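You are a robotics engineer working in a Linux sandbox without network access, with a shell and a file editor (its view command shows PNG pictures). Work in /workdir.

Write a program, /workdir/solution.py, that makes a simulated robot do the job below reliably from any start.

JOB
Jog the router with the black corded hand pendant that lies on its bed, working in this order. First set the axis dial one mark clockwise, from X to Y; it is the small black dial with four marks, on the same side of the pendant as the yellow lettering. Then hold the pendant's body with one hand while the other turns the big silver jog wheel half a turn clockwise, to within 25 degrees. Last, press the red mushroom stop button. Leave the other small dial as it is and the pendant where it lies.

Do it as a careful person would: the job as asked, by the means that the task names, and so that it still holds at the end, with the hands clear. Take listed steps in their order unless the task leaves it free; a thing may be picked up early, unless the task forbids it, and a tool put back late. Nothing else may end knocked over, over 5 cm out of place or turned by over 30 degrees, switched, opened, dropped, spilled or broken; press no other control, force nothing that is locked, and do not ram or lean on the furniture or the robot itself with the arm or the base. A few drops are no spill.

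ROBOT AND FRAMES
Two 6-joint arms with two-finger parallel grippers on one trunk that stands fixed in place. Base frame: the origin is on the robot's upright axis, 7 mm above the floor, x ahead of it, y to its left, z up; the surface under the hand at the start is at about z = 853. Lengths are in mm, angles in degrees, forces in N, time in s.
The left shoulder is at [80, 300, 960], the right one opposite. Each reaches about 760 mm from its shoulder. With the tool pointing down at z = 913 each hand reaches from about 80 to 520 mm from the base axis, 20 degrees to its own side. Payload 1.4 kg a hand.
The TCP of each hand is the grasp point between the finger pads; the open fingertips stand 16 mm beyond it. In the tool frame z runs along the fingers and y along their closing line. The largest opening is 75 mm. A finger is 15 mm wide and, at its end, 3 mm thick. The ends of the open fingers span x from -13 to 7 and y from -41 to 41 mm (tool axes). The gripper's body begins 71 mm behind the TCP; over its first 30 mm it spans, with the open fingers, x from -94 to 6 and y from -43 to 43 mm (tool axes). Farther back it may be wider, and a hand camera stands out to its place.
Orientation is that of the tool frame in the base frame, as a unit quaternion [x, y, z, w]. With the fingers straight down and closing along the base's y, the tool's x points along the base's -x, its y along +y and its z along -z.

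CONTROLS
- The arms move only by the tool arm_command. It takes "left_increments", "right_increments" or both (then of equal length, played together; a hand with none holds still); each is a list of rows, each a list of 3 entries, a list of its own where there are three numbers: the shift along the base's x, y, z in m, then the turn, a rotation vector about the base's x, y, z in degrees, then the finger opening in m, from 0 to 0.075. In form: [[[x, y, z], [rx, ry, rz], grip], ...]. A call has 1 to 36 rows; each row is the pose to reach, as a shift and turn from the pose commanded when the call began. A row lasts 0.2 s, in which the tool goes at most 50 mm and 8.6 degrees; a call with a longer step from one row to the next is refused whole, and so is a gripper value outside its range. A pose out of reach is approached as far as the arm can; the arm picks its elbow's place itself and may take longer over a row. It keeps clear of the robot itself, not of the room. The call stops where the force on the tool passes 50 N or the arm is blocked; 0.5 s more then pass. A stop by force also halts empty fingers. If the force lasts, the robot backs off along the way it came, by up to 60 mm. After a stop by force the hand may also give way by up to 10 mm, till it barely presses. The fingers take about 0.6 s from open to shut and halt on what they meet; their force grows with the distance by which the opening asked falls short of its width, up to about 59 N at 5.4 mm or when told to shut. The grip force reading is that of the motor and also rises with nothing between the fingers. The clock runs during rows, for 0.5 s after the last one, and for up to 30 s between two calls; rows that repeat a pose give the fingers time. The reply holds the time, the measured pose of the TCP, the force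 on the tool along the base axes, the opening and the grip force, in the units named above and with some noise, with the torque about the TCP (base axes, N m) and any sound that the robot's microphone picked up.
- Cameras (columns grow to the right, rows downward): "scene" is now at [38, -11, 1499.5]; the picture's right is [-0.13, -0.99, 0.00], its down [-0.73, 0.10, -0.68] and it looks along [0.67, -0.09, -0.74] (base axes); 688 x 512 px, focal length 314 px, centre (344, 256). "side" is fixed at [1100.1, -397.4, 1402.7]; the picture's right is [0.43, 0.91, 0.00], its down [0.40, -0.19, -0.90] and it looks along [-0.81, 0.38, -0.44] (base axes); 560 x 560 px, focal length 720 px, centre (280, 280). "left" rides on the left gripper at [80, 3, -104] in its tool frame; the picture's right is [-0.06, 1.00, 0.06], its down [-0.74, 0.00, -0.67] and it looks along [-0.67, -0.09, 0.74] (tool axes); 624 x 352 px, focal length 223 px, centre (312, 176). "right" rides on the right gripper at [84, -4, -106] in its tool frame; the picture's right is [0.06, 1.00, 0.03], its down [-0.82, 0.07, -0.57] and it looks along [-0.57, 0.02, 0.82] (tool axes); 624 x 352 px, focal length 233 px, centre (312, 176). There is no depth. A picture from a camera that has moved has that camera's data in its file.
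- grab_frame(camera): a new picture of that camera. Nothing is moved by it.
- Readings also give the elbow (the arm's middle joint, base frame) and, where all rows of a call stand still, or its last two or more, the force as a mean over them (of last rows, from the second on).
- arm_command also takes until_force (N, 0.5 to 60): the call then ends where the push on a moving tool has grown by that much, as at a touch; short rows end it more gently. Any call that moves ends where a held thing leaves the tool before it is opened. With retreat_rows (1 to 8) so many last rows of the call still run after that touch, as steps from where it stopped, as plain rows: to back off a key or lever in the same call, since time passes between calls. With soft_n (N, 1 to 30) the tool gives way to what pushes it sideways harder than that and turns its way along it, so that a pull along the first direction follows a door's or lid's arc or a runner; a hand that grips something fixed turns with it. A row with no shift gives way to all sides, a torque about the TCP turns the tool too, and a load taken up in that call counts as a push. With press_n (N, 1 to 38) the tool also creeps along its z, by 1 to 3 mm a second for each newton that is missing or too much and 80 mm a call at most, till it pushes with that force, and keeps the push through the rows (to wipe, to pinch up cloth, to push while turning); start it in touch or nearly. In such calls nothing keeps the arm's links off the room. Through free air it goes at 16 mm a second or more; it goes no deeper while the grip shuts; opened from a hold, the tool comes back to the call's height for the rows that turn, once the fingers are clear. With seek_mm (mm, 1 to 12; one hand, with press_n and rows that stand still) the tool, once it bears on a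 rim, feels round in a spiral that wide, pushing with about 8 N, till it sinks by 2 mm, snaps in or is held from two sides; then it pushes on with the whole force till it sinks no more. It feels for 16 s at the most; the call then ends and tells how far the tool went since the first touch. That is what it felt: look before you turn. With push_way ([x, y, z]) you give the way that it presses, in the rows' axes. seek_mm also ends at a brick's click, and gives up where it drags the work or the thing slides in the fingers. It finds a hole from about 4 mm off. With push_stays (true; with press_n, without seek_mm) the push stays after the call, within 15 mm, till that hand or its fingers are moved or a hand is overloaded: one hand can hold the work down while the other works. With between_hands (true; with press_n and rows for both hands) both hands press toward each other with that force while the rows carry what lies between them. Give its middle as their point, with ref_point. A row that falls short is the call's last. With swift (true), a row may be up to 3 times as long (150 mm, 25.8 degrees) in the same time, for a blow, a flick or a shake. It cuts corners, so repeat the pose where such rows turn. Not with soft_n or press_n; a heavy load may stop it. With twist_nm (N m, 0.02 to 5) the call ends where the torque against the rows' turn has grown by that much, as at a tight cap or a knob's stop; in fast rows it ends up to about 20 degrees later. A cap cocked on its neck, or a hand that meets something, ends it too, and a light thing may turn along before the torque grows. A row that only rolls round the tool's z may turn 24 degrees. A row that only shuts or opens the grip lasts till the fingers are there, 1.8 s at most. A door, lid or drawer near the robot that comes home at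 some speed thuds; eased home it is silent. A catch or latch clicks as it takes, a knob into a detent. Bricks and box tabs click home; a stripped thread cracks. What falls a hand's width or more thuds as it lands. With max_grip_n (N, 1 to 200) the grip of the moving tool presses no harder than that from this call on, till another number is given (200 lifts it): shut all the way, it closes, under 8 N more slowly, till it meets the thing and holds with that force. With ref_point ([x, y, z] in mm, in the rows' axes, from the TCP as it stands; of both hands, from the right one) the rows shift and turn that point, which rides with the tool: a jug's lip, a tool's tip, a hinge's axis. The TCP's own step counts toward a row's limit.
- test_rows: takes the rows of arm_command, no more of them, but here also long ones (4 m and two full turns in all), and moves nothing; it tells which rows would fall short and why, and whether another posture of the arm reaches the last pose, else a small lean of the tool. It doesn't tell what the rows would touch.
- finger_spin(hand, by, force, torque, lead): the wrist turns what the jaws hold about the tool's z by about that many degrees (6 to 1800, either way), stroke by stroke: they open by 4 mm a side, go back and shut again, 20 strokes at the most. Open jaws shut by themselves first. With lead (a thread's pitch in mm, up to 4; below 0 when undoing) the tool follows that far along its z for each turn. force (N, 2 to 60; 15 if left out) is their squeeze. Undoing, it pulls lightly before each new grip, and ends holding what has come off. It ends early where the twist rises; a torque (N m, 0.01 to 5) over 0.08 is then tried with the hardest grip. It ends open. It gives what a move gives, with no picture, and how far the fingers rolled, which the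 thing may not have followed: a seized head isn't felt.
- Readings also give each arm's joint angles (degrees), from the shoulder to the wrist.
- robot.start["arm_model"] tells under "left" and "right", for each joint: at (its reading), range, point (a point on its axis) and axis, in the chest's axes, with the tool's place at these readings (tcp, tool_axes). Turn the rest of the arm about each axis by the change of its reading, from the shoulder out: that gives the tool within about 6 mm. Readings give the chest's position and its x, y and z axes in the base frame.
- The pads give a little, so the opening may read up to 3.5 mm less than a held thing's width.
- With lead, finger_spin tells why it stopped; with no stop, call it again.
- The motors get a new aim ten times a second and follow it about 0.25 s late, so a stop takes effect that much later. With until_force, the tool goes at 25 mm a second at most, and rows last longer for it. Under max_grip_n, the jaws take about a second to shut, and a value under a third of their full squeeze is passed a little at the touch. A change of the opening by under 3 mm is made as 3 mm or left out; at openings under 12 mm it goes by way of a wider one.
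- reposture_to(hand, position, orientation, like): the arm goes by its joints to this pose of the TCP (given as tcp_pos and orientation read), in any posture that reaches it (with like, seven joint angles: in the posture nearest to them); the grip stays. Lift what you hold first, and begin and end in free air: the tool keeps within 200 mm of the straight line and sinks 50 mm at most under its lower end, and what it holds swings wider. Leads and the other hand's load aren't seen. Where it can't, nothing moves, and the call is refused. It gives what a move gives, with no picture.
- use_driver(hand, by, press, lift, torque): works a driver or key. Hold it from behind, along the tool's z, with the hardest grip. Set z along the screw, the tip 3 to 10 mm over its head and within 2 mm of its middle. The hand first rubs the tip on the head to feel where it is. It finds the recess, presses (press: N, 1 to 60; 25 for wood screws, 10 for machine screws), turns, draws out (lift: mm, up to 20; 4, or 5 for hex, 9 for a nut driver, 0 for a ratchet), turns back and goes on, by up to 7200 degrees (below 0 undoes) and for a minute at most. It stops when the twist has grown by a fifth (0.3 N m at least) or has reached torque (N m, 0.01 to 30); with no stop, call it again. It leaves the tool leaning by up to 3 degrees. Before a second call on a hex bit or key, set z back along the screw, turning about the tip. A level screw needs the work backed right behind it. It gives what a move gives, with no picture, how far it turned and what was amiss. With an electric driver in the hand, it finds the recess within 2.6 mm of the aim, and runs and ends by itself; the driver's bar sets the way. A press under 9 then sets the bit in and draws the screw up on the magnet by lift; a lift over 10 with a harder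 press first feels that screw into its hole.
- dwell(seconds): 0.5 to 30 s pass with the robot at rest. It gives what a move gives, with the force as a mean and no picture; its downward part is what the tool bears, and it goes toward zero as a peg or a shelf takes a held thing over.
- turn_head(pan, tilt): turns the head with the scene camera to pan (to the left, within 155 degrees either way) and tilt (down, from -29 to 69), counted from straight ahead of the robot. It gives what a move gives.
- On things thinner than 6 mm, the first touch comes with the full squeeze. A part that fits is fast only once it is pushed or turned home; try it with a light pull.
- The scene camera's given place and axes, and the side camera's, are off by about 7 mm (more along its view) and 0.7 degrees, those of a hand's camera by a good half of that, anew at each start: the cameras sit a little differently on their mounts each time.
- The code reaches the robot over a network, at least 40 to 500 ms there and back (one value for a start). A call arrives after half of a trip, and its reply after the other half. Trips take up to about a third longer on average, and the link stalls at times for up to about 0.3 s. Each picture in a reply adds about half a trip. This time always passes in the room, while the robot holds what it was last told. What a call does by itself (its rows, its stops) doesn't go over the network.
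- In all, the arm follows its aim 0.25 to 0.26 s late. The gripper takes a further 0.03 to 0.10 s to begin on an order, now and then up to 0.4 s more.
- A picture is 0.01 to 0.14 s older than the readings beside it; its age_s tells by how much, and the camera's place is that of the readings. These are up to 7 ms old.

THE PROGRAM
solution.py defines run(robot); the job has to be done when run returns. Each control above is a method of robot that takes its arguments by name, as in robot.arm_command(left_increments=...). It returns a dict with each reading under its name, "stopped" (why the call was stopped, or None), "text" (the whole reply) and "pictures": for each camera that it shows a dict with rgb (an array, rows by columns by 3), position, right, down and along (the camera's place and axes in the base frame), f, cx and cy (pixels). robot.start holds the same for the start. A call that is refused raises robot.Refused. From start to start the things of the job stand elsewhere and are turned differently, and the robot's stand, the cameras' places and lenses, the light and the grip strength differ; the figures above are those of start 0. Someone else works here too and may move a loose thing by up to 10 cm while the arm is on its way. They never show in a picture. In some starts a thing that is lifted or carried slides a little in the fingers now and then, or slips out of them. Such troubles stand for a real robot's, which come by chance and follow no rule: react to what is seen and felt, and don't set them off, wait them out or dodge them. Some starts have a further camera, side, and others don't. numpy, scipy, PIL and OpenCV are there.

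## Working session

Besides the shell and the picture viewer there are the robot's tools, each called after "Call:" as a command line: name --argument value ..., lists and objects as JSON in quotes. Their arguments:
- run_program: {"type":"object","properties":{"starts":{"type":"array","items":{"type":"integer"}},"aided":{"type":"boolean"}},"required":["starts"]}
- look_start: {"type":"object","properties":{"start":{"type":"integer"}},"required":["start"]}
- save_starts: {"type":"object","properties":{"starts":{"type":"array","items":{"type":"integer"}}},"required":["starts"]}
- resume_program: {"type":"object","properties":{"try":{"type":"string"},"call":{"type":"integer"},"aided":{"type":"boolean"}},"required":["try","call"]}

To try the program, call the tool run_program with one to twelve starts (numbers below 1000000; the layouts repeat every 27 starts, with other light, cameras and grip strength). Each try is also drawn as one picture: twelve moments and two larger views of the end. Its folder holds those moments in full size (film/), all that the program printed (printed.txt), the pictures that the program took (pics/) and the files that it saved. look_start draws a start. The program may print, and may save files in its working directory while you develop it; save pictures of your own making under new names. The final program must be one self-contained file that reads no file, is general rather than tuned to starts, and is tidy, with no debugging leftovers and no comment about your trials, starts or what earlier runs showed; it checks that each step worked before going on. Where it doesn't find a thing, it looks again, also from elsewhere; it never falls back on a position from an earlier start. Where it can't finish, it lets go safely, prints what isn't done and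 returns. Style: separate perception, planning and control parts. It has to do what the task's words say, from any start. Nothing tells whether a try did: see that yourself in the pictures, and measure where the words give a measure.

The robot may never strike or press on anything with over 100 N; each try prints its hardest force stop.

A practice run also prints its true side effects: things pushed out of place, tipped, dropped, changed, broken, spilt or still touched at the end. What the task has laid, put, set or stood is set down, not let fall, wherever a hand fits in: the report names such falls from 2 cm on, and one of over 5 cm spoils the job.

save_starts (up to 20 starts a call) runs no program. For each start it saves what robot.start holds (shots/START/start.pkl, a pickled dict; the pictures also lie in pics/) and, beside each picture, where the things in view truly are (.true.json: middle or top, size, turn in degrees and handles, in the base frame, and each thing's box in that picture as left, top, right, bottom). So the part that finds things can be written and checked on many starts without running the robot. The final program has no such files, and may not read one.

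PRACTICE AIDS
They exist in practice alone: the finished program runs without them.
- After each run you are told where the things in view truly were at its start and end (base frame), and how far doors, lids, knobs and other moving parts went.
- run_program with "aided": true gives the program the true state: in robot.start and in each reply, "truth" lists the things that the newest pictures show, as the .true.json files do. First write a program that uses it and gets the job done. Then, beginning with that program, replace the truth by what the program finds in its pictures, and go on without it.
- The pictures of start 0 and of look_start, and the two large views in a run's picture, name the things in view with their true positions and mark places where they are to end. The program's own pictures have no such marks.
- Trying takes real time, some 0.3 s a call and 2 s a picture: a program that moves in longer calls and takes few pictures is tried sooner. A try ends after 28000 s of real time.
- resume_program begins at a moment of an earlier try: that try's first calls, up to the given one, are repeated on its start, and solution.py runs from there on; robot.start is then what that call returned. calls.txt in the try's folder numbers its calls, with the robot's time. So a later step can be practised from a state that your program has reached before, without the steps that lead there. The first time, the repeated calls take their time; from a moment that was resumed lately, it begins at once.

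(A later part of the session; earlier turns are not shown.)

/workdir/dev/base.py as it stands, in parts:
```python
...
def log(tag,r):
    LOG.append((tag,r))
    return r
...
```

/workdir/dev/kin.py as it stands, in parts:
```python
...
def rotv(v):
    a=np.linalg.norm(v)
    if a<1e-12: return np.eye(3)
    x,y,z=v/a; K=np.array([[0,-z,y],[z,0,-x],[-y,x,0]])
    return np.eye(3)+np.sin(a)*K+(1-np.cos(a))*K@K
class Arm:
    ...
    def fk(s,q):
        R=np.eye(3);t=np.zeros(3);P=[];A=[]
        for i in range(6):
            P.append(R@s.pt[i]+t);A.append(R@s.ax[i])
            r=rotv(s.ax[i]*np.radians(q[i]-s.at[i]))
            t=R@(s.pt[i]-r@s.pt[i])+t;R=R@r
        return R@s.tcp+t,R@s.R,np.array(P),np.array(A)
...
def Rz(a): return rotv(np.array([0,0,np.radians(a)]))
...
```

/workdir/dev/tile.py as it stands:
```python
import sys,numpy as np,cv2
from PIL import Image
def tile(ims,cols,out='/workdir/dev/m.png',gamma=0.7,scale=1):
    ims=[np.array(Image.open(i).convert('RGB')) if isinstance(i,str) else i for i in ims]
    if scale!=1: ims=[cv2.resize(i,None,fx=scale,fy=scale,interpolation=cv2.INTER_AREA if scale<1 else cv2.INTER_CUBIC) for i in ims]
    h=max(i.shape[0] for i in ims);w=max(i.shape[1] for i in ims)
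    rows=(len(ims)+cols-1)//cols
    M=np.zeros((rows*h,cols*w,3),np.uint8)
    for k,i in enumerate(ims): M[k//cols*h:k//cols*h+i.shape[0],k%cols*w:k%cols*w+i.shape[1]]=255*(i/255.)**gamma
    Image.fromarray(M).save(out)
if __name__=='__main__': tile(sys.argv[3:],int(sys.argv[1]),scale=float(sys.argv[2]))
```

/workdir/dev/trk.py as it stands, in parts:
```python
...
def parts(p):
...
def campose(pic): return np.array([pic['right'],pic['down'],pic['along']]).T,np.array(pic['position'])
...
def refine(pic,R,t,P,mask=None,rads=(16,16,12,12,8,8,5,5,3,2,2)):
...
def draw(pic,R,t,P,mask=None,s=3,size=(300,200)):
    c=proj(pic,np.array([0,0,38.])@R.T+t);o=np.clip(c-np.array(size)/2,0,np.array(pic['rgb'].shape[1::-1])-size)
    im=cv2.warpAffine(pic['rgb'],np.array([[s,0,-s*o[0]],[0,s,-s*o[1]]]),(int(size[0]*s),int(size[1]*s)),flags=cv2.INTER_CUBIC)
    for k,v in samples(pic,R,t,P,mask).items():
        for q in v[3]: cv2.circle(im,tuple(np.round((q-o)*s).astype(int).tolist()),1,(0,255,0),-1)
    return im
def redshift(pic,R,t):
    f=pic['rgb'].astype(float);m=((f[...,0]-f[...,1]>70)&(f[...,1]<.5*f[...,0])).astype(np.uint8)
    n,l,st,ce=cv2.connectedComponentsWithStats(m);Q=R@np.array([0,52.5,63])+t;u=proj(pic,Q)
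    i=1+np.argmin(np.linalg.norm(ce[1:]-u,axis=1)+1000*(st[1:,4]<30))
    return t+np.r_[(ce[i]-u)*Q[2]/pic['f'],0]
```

```bash
cd /workdir/dev && cat > an1.py <<'E'
from kin import *
np.set_printoptions(suppress=True,linewidth=200,precision=2)
for run in ('005_start4','005_start11','005_start14'):
    L=pickle.load(open(f'/workdir/runs/{run}/log.pkl','rb'));st=L[0][1];arms={h:Arm(st,h) for h in('left','right')};prev={};n=0
    keys=set(L[1][1].keys())
    for tag,r in L:
        if tag!='go': continue
        h,p,R=r['cmd'];q=np.array(r[h+'_joint angles'])[[0,1,3,4,5,6]]
        a=arms[h];qc=q.copy()
        for it in range(8):
            pp,RR,P,A=a.fk(qc);p0,R0,_,_=a.fk(q)
            e=np.r_[p-np.array(r[h+'_tcp_pos'])+p0-pp,Rot.from_matrix(R@Rot.from_quat(r[h+'_orientation']).as_matrix().T@R0@RR.T).as_rotvec()]
            qc+=np.degrees(np.linalg.solve(np.vstack([np.cross(A,pp-P).T,A.T]),e))
        n=n+1 if h in prev else 0
        if (run=='005_start11' and h=='right') or n<3: print(run[4:],h[0],n,'dq',qc-prev.get(h,qc),'err',q-qc,(np.array(r[h+'_tcp_pos'])-p).round(1),r['t'],set(r.keys())-keys-{"right joints allow a turn about the tool's z of",'left_mean force','right_mean force'} or '')
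        prev[h]=qc
E
python3 an1.py
```

```text
start4 l 0 dq [0. 0. 0. 0. 0. 0.] err [-0.    0.31  1.01 -0.41  0.    0.  ] [-2.2  0.  -5.7] 1.6 
start4 l 1 dq [ 28.83  11.75  -0.13 -48.61  -0.45   0.34] err [ -2.13  20.56 -59.06  41.5   -0.65   1.46] [-18.1  30.    2.9] 4.1 {'left hand out of reach, approached as far as the arm can'}
start4 l 2 dq [ -0.08  20.61 -49.64  29.06  -0.06   0.02] err [-1.95 -8.25 16.28 -3.27 -0.39  1.54] [-19.6  29.5 -11.9] 5.5 
start4 r 0 dq [0. 0. 0. 0. 0. 0.] err [-0.18  0.56  0.9  -0.66  0.   -0.06] [-0.7 -1.1 -6.9] 54.3 
start4 r 1 dq [  32.12 -329.14  669.42 -381.76   -0.43    0.15] err [  -1.8   362.71 -727.82  368.7    -0.06    1.89] [-13.5 -27.9  -3.2] 57.1 {'right hand out of reach, approached as far as the arm can'}
start4 r 2 dq [   0.07  360.48 -714.92  354.41    0.13    0.05] err [-1.87 -5.17 10.49 -0.11 -0.29  1.54] [-14.8 -29.1 -14.4] 58.5 
start11 l 0 dq [0. 0. 0. 0. 0. 0.] err [ 0.06  0.6   0.56 -0.36  0.    0.06] [-0.6 -0.4 -5.6] 1.6 
start11 l 1 dq [ 30.91  40.01 -57.22 -42.61   0.48   0.39] err [ 0.06 -2.81  3.58 -1.24  0.12  0.37] [-3.7  1.5  9.7] 5.4 
start11 l 2 dq [  0.04  -5.99  18.65 -12.74   0.03  -0.01] err [ 0.02 -0.62  3.93 -0.81  0.09  0.38] [ -6.2   3.4 -19.9] 7.0 
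start11 r 0 dq [0. 0. 0. 0. 0. 0.] err [-0.07  1.1   0.22 -0.06  0.   -0.07] [-0.4 -0.5 -6.9] 62.1 
start11 r 1 dq [ 22.99  37.94 -59.29 -29.1   -0.56   0.22] err [-0.07 -0.93  0.9  -0.46 -0.04  0.41] [-1.8 -1.1  4.5] 65.4 
start11 r 2 dq [ -0.09  -6.81  20.16 -13.38  -0.1    0.01] err [-0.08 -1.02  4.94 -2.08  0.07  0.3 ] [ -5.2  -3.1 -18.1] 67.0 
start11 r 3 dq [ 0.08 -0.14  0.31 -0.    0.05 -0.02] err [-0.05 -0.89  4.53 -2.08  0.01  0.32] [ -4.4  -2.3 -16.7] 69.8 
start11 r 4 dq [ 0.12  0.08 -0.15 -0.05  0.08  0.16] err [-0.18 -0.97  3.69 -2.02 -0.06  0.16] [ -1.9  -2.6 -10. ] 70.9 
start11 r 5 dq [ 0.29  0.    0.03 -0.04  0.14  0.09] err [-0.16 -0.97  3.66 -1.99 -0.1   0.07] [-2.  -2.5 -9.9] 72.0 
start11 r 6 dq [ 0.19 -0.03 -0.08  0.06  0.28  0.11] err [-0.25 -0.84  1.54 -0.85 -0.29 -0.03] [-0.3 -2.3  0.5] 73.1 
start11 r 7 dq [ 0.22  0.03  0.1  -0.05  0.21  0.22] err [-0.27 -0.87  1.55 -0.8  -0.4  -0.25] [-0.4 -2.5  0.7] 74.2 
start11 r 8 dq [ 1.22  0.15 -0.37  0.33  1.01  0.82] err [-0.09 -0.92  0.71 -0.33 -0.4  -0.37] [-0.7 -0.5  5.8] 75.3 
start11 r 9 dq [-0.16  0.15 -0.2   0.05 -0.2  -0.14] err [-0.03 -0.77  0.51 -0.28 -0.31 -0.23] [-0.6  0.1  5.5] 76.7 
start11 r 10 dq [-0.24 -0.12  0.18 -0.18 -0.21 -0.04] err [ 0.1  -0.75  0.44 -0.2  -0.1  -0.19] [-1.1  1.   5.6] 77.8 
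start11 r 11 dq [-0.2  -0.24  0.36 -0.16 -0.14 -0.19] err [ 0.21 -0.51 -0.02  0.05  0.03 -0.  ] [-1.1  1.9  5.5] 78.9 
start11 r 12 dq [-0.21  0.17 -0.25  0.07 -0.21 -0.26] err [ 0.22 -0.38 -0.18  0.08  0.24  0.16] [-0.7  1.7  5.1] 80.0 
start11 r 13 dq [-1.3  -0.17  0.32 -0.1  -1.07 -0.73] err [ 0.22 -0.2  -0.5   0.19  0.61  0.39] [0.1 1.1 5.2] 81.1 
start11 r 14 dq [-2.08  0.18 -0.42  0.16 -1.57 -1.4 ] err [ 0.2   0.32 -1.77  0.93  0.58  0.39] [0.8 1.2 6.5] 82.5 
start11 r 15 dq [ 2.09 -0.23  0.46 -0.18  1.61  1.31] err [ 0.01  0.45 -1.94  1.01 -0.13 -0.12] [1.1 0.9 6. ] 84.0 
start11 r 16 dq [ 0.03 -1.07  2.1  -1.04 -0.    0.08] err [-0.02  1.22 -1.64  0.96 -0.13 -0.19] [ 1.   0.5 -4.2] 85.4 
start11 r 17 dq [-0.01 -1.03  2.02 -1.01 -0.04 -0.04] err [-0.01  1.75 -1.86  1.17 -0.08 -0.16] [ 1.1  0.5 -8.9] 86.5 
start11 r 18 dq [ 0.02 -0.74  1.21 -0.41  0.02 -0.02] err [-0.03  1.39 -1.07  0.88 -0.11 -0.14] [ 0.1 -0.1 -9.8] 87.6 
start11 r 19 dq [ 0.02 -5.49  9.86 -4.4   0.24  0.14] err [-0.25  1.18 -0.83  0.58 -0.35 -0.28] [ 1.4 -1.5 -8.1] 88.8 
start11 r 20 dq [ -0.02   8.54 -15.58   7.16  -0.24  -0.08] err [-0.13 -0.76  0.15 -0.48 -0.11 -0.19] [ 1.4 -0.8  8.5] 90.2 
start11 r 21 dq [-0.02  0.08 -0.62  0.47  0.1   0.03] err [-0.1  -0.54  0.37 -0.45 -0.21 -0.22] [ 0.7 -0.5  4.5] 91.6 
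start11 r 22 dq [-0.01  0.13 -0.71  0.43  0.   -0.04] err [-0.09 -0.57  0.38 -0.28 -0.21 -0.18] [ 0.1 -0.6  4.3] 92.7 
start11 r 23 dq [ 0.08  0.28 -0.87  0.69 -0.02 -0.01] err [-0.07 -0.65  0.65 -0.47 -0.19 -0.17] [ 0.  -0.4  3.8] 93.8 
start11 r 24 dq [-0.09  0.36 -1.23  0.82 -0.15 -0.02] err [-0.08 -0.41 -0.12 -0.09 -0.04 -0.15] [ 0.7 -0.7  5.5] 94.9 
start11 r 25 dq [ 0.09  2.75 -8.04  5.35  0.11  0.09] err [-0.07  0.54 -2.68  1.26 -0.15 -0.24] [ 1.  -0.2  9.1] 96.0 
start11 r 26 dq [-0.02 -0.45  1.32 -0.82 -0.   -0.04] err [-0.06  0.99 -3.59  1.88 -0.15 -0.2 ] [0.9 0.  8.9] 97.4 
start11 r 27 dq [-0.02 -0.91  2.23 -1.37  0.   -0.02] err [-0.14  1.09 -1.62  0.95 -0.15 -0.18] [ 1.  -0.9 -3.2] 98.5 
start11 r 28 dq [-0.02 -0.23  0.96 -0.69  0.07  0.05] err [-0.12  1.22 -1.59  1.05 -0.22 -0.23] [ 0.6 -0.7 -5.1] 99.6 
start11 r 29 dq [ 0.01 -0.35  0.97 -0.69 -0.12 -0.06] err [-0.03  1.38 -1.36  1.04 -0.1  -0.17] [ 0.  -0.2 -8.3] 100.7 
start11 r 30 dq [ 0.03 -0.41  1.26 -0.75  0.    0.03] err [-0.06  1.68 -2.12  1.39 -0.1  -0.2 ] [ 0.7 -0.3 -7.3] 101.8 
start11 r 31 dq [-0.07 -1.3   4.8  -3.56  0.12  0.08] err [-0.1   1.49 -0.92  0.75 -0.23 -0.28] [  0.2  -0.6 -11.7] 102.9 
start11 r 32 dq [ -2.71   3.21  -6.21   4.38 -13.51 -11.53] err [ 0.22 -1.23  0.89 -0.73  0.59  0.35] [-0.2  1.   8.9] 105.1 
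start11 r 33 dq [ 2.78 -3.14  6.09 -4.29 13.5  11.57] err [-0.26  0.52  0.7  -0.34 -0.71 -0.52] [ 0.  -1.4 -9.6] 107.3 
start11 r 34 dq [ 2.66  3.1  -6.02  4.36 13.42 11.43] err [-0.12 -0.49 -0.18 -0.2  -0.23 -0.34] [ 1.2 -0.5  7. ] 109.5 
start11 r 35 dq [ -2.69  -3.38   6.54  -4.69 -13.42 -11.55] err [ 0.06  0.79  0.38 -0.21  0.19  0.31] [ -0.3   0.3 -10.7] 111.7 
start11 r 36 dq [ -0.04 -24.76  42.35 -17.54   0.01  -0.02] err [ 0.    0.75 -0.27  0.23  0.18  0.23] [ 0.5 -0.1 -5.8] 113.7 
start11 r 37 dq [  0.04  -6.36  20.07 -13.83   0.     0.06] err [ 0.06  0.71 -0.45  0.46  0.17  0.17] [ 0.1  0.3 -4.4] 115.5 
start11 r 38 dq [  0.03  -3.32 -10.56  14.     0.11  -0.06] err [-0.07 -0.08  1.02 -0.24 -0.03  0.13] [-2.7 -1.6 -5.9] 117.3 
start11 r 39 dq [-22.95   3.52 -13.05  59.94   0.51  -0.3 ] err [ 0.08 -0.9   0.96 -0.18 -0.34  0.43] [-3.3  1.8  1.3] 120.0 
start14 l 0 dq [0. 0. 0. 0. 0. 0.] err [ 0.03  0.87  0.12 -0.08  0.   -0.08] [ 0.1 -0.1 -5.3] 1.6 
start14 l 1 dq [ 26.09  40.34 -71.36  -6.22  -0.31   0.31] err [-1.36 -8.57 15.38 -4.96 -0.39  0.91] [-13.8  19.7  -0.4] 4.2 {'left hand out of reach, approached as far as the arm can'}
start14 l 2 dq [  0.04  -9.13  24.55 -15.29   0.04  -0.12] err [-1.5  -5.53 11.63 -3.07 -0.73  0.83] [-12.1  19.4 -10.7] 5.7 
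start14 r 0 dq [0. 0. 0. 0. 0. 0.] err [-0.09  0.35  1.12 -0.56  0.   -0.09] [-2.1 -0.6 -6.4] 54.8 
start14 r 1 dq [  33.33 -315.82  638.54 -369.09   -0.38    0.1 ] err [  -0.52  350.67 -698.22  347.43   -0.11    0.81] [ -7.  -10.1  12.4] 57.8 {'right hand out of reach, approached as far as the arm can'}
start14 r 2 dq [  -0.01  346.41 -679.68  333.27    0.06    0.11] err [-0.41 -2.74  5.36 -1.44 -0.07  0.8 ] [-5.7 -8.  -4. ] 59.1 
```

```bash
cd /workdir/dev && cat > an2.py <<'E'
from kin import *
from trk import *
from tile import tile
np.set_printoptions(suppress=True,linewidth=200,precision=1)
par,_=pickle.load(open('V.pkl','rb'));P=parts(par);ims=[]
for run in ('005_start4','005_start11','005_start14'):
    L=pickle.load(open(f'/workdir/runs/{run}/log.pkl','rb'));st=L[0][1];arms={h:Arm(st,h) for h in('left','right')}
    p=[x for x in st['truth'] if x['name']=='jog pendant'][0];c=np.array(p['centre']);c[2]-=19;prev={};n=0
    for tag,r in L[1:]:
        if tag=='go': last=r;continue
        h,pic=list(r['pictures'].items())[0];n=n+1 if h in prev else 0
        Rc,pc=campose(pic);Rc=Rot.from_matrix(Rc).as_matrix();R0=Rc.T@Rz(p['yaw']);t0=Rc.T@(c-pc);best=None
        rng=np.random.default_rng(0)
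        for k in range(8):
            R1=rotv(rng.normal(size=3)*(.025 if h in prev else .05)*(k>0))@prev.get(h,np.eye(3))@R0
            try: R,t,C,res=refine(pic,R1,redshift(pic,R1,t0),P,rads=(10,8,8,5,5,3,2,2))
            except Exception as e: continue
            sc=(abs(res)<.6).sum()
            if best is None or sc>best[0]: best=(sc,R,t,len(res))
        sc,R,t,N=best;prev[h]=R@R0.T
        Rt=Rz(p['yaw'])@R.T;pt=c-Rt@t;tcp=np.array(last[h+'_tcp_pos']);true=pt+Rt@Rc.T@(tcp-pc)
        q=np.array(last[h+'_joint angles'])[[0,1,3,4,5,6]];_,_,PP,A=arms[h].fk(q);w=Rot.from_matrix(Rt@Rc.T).as_rotvec()
        dq=np.linalg.solve(A[3:].T,w);rest=true-tcp-np.cross(A[3:],tcp-PP[3:]).T@dq;Z=Rz(q[0]*(1 if h=='right' else -1)).T
        if run!='005_start14': print(run[9:],h[0],n,sc,N,'dpos',Z@(true-tcp),'wrist',np.degrees(dq),'rest',Z@rest)
        if n in(1,12): ims.append(draw(pic,R,t,P,s=1.3))
tile(ims,4)
E
python3 an2.py
```

```text
4 l 0 155 188 dpos [ 3.8 -6.5  4. ] wrist [-1.4  0.6 -2.3] rest [ -1.6 -10.1   1.7]
4 l 1 225 257 dpos [ 2.  -5.6  1.8] wrist [-0.9  0.8 -2. ] rest [-1.6 -9.3  0.4]
4 l 2 204 247 dpos [ 1.6 -7.7  2.1] wrist [-0.9  0.7 -2.2] rest [ -2.1 -11.4   0.7]
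4 l 3 214 252 dpos [ 2.  -5.7  1.8] wrist [-0.9  0.7 -2.1] rest [-1.6 -9.4  0.4]
4 l 4 240 265 dpos [ 2.7 -6.3  2.1] wrist [-1.   0.6 -2.1] rest [-1.  -9.6  0.6]
4 l 5 219 249 dpos [ 2.  -7.9  2. ] wrist [-0.9  0.7 -2.2] rest [ -1.5 -11.6   0.6]
4 l 6 190 235 dpos [ 1.9 -8.1  1.9] wrist [-0.8  0.6 -2.2] rest [ -1.1 -11.4   0.7]
4 l 7 214 244 dpos [ 1.6 -8.   2.9] wrist [-1.2  0.7 -2.3] rest [ -2.9 -11.8   0.9]
4 l 8 188 229 dpos [ 2.2 -7.7  2.6] wrist [-1.2  0.7 -2.3] rest [ -2.7 -11.4   0.5]
4 l 9 220 252 dpos [ 2.1 -7.3  1.9] wrist [-0.9  0.7 -2.2] rest [ -1.5 -11.    0.5]
4 l 10 252 277 dpos [ 3.  -5.1  2.8] wrist [-1.1  0.8 -2.1] rest [-0.8 -8.9  0.9]
4 l 11 220 253 dpos [ 1.8 -8.   1.8] wrist [-0.9  0.7 -2.2] rest [ -1.8 -11.7   0.4]
4 l 12 188 238 dpos [ 1.1 -7.9  2.3] wrist [-1.   0.7 -2.2] rest [ -3.3 -11.6   0.9]
4 l 13 214 254 dpos [ 2.  -5.8  2.2] wrist [-1.   0.8 -2. ] rest [-1.7 -9.5  0.8]
4 l 14 127 165 dpos [ 0.6 -7.9  4.1] wrist [-0.4  0.8 -1.5] rest [ -1.2 -11.5   3.4]
4 l 15 91 120 dpos [ 0.5 -9.6  2.9] wrist [-1.   1.3 -1.4] rest [ -3.3 -14.4   1.4]
4 r 0 155 201 dpos [  2.3  -5.  -13.7] wrist [ 3.6 -0.2 -0.6] rest [16.  -5.1 -6.4]
4 r 1 215 289 dpos [  4.8  -4.  -12.5] wrist [ 2.9  0.3 -0.9] rest [15.8 -2.4 -7. ]
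4 r 2 232 295 dpos [  4.9  -4.3 -12.1] wrist [ 2.9  0.4 -0.9] rest [15.9 -2.6 -6.5]
4 r 3 211 295 dpos [  5.2  -1.1 -11.6] wrist [ 2.9  0.3 -1.1] rest [16.1  0.6 -6.1]
4 r 4 212 281 dpos [  5.2  -1.2 -11.3] wrist [ 2.8  0.3 -1.1] rest [15.9  0.5 -5.8]
4 r 5 209 283 dpos [  5.1  -4.2 -11.8] wrist [ 2.9  0.4 -0.9] rest [16.  -2.3 -6.2]
4 r 6 211 262 dpos [  5.4  -3.3 -11.4] wrist [ 3.   0.2 -1. ] rest [16.7 -2.1 -5.6]
4 r 7 170 247 dpos [  6.2  -3.4 -10.4] wrist [ 3.4  0.2 -0.9] rest [18.9 -2.3 -3.3]
4 r 8 156 205 dpos [  6.1  -4.6 -10.6] wrist [ 3.3 -0.2 -0.8] rest [18.6 -4.5 -3.7]
4 r 9 231 287 dpos [  4.9  -3.6 -11.9] wrist [ 2.9  0.3 -1. ] rest [15.9 -2.  -6.3]
4 r 10 157 217 dpos [  5.2   0.4 -10.7] wrist [ 2.9  0.1 -1.1] rest [15.9  1.4 -4.8]
4 r 11 214 292 dpos [  5.3  -4.1 -11.8] wrist [ 2.9  0.4 -0.9] rest [16.2 -2.4 -6.2]
4 r 12 204 281 dpos [  5.9  -7.8 -12.8] wrist [ 1.2 -1.1 -1.5] rest [ 10.4  -9.8 -10.2]
4 r 13 223 288 dpos [  4.8  -1.1 -11.6] wrist [ 2.9  0.3 -1.1] rest [15.8  0.8 -6. ]
4 r 14 144 191 dpos [ 5.7 -1.8 -9.7] wrist [ 3.1  0.3 -0.8] rest [17.3 -0.2 -3.7]
4 r 15 94 137 dpos [ 4.2 -2.7 -2.8] wrist [ 5.7 -0.8 -0.2] rest [25.7 -4.9  8.3]
11 l 0 41 94 dpos [  1.8 -12.9 -55.9] wrist [ 0.4  3.8 -1.1] rest [  2.9 -24.7 -54.6]
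11 l 1 197 292 dpos [4.9 1.5 5.7] wrist [-0.1  0.7  0.4] rest [ 4.5 -0.4  5.3]
11 l 2 142 189 dpos [ 4.7 -1.3  7.6] wrist [-0.9  0.3 -0.1] rest [ 2.2 -2.2  4.8]
11 l 3 153 189 dpos [4.6 1.8 7.2] wrist [-0.9  0.1 -0.1] rest [2.  1.3 4.1]
11 l 4 148 179 dpos [4.7 1.3 6.8] wrist [-1.   0.2 -0.2] rest [2.  0.5 3.6]
11 l 5 148 188 dpos [ 5.  -0.9  7.2] wrist [-0.9  0.1 -0.2] rest [ 2.4 -1.4  4.2]
11 l 6 178 272 dpos [ 4.9 -1.2  6.6] wrist [-0.3  0.4  0.2] rest [ 3.9 -2.3  5.6]
11 l 7 124 147 dpos [ 4.7 -1.3  7.7] wrist [-1.  -0.  -0.2] rest [ 2.1 -1.2  4.5]
11 l 8 48 69 dpos [11.  -5.   2.1] wrist [ 2.  -1.1 -3.8] rest [16.6 -4.7  8.8]
11 l 9 92 193 dpos [ 6.7 -4.3  2.2] wrist [ 2.8  2.  -2.8] rest [ 14.6 -12.4  11. ]
11 l 10 74 144 dpos [ 4.5 -0.2  4. ] wrist [-0.5  0.2 -4. ] rest [ 4.1 -3.7  2.3]
11 l 11 86 197 dpos [ 6.  -4.7  2.2] wrist [ 2.2  1.9 -3. ] rest [ 12.1 -12.4   9. ]
11 l 12 66 108 dpos [ 2.2 -5.2  6.6] wrist [ 0.2 -3.2 -2.7] rest [4.  1.8 6.3]
11 l 13 171 273 dpos [5.5 1.7 6. ] wrist [-0.1  0.7  0.3] rest [ 5.2 -0.1  5.7]
11 l 14 149 193 dpos [4.3 0.7 8.4] wrist [-0.4  0.6  0.2] rest [ 3.1 -0.9  7. ]
11 l 15 100 118 dpos [4.8 3.7 4.1] wrist [-3.1 -0.2 -1.2] rest [-3.9  3.4 -5.7]
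11 r 0 96 105 dpos [-1.7  0.9  1.4] wrist [ 0.8  1.4 -5.2] rest [0.9 8.9 3.7]
11 r 1 122 193 dpos [ -3.   43.8 -18. ] wrist [ 7.6 -4.1 -2.3] rest [22.6 33.5  2.1]
11 r 2 74 139 dpos [ 16.5  34.9 -28.7] wrist [16.2 -1.7  2. ] rest [68.8 28.4 16.1]
11 r 3 78 160 dpos [ 11.8  37.6 -30.9] wrist [11.4 -8.7 -0.3] rest [48.5 12.5  0.7]
11 r 4 132 171 dpos [-2.5  1.9 -0.3] wrist [ 0.3  0.7 -5.1] rest [-1.6  8.   0.6]
11 r 5 142 171 dpos [-2.9 -0.7 -0. ] wrist [ 0.2  0.8 -5.1] rest [-2.3  5.6  0.5]
11 r 6 113 157 dpos [ -0.   34.4 -37.7] wrist [-6.5  2.8 -7.7] rest [-21.8  48.5 -55.3]
11 r 7 127 156 dpos [-2.7  1.1  0.1] wrist [ 0.2  0.7 -5.2] rest [-2.2  7.1  0.6]
11 r 8 100 114 dpos [-1.7  1.5  0.9] wrist [ 0.8  1.3 -5.3] rest [0.9 9.3 3.2]
11 r 9 100 182 dpos [ -9.6  34.3 -19.2] wrist [  0.6 -10.9  -4.1] rest [ -7.7   5.8 -17.8]
11 r 10 125 160 dpos [-2.4  0.9 -0.4] wrist [-0.5  0.3 -5.4] rest [-5.4  5.6 -1.8]
11 r 11 103 197 dpos [  2.9  39.7 -24.8] wrist [ 4.5 -4.3 -2.8] rest [ 17.9  29.2 -12.7]
11 r 12 80 142 dpos [  1.   23.1 -38.6] wrist [-8.  -5.5 -7.8] rest [-25.3  12.9 -58.1]
11 r 13 60 138 dpos [-12.9  53.4 -29.1] wrist [-3.9  3.4 -3.3] rest [-25.7  65.9 -39.6]
11 r 14 57 97 dpos [-23.6  22.8 -36.6] wrist [ -8.3  -8.8 -11.1] rest [-51.    5.8 -59. ]
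11 r 15 42 91 dpos [ -6.8 -27.6   9.5] wrist [ 10.8 -12.5 -22.1] rest [ 28.6 -46.8  38.6]
```

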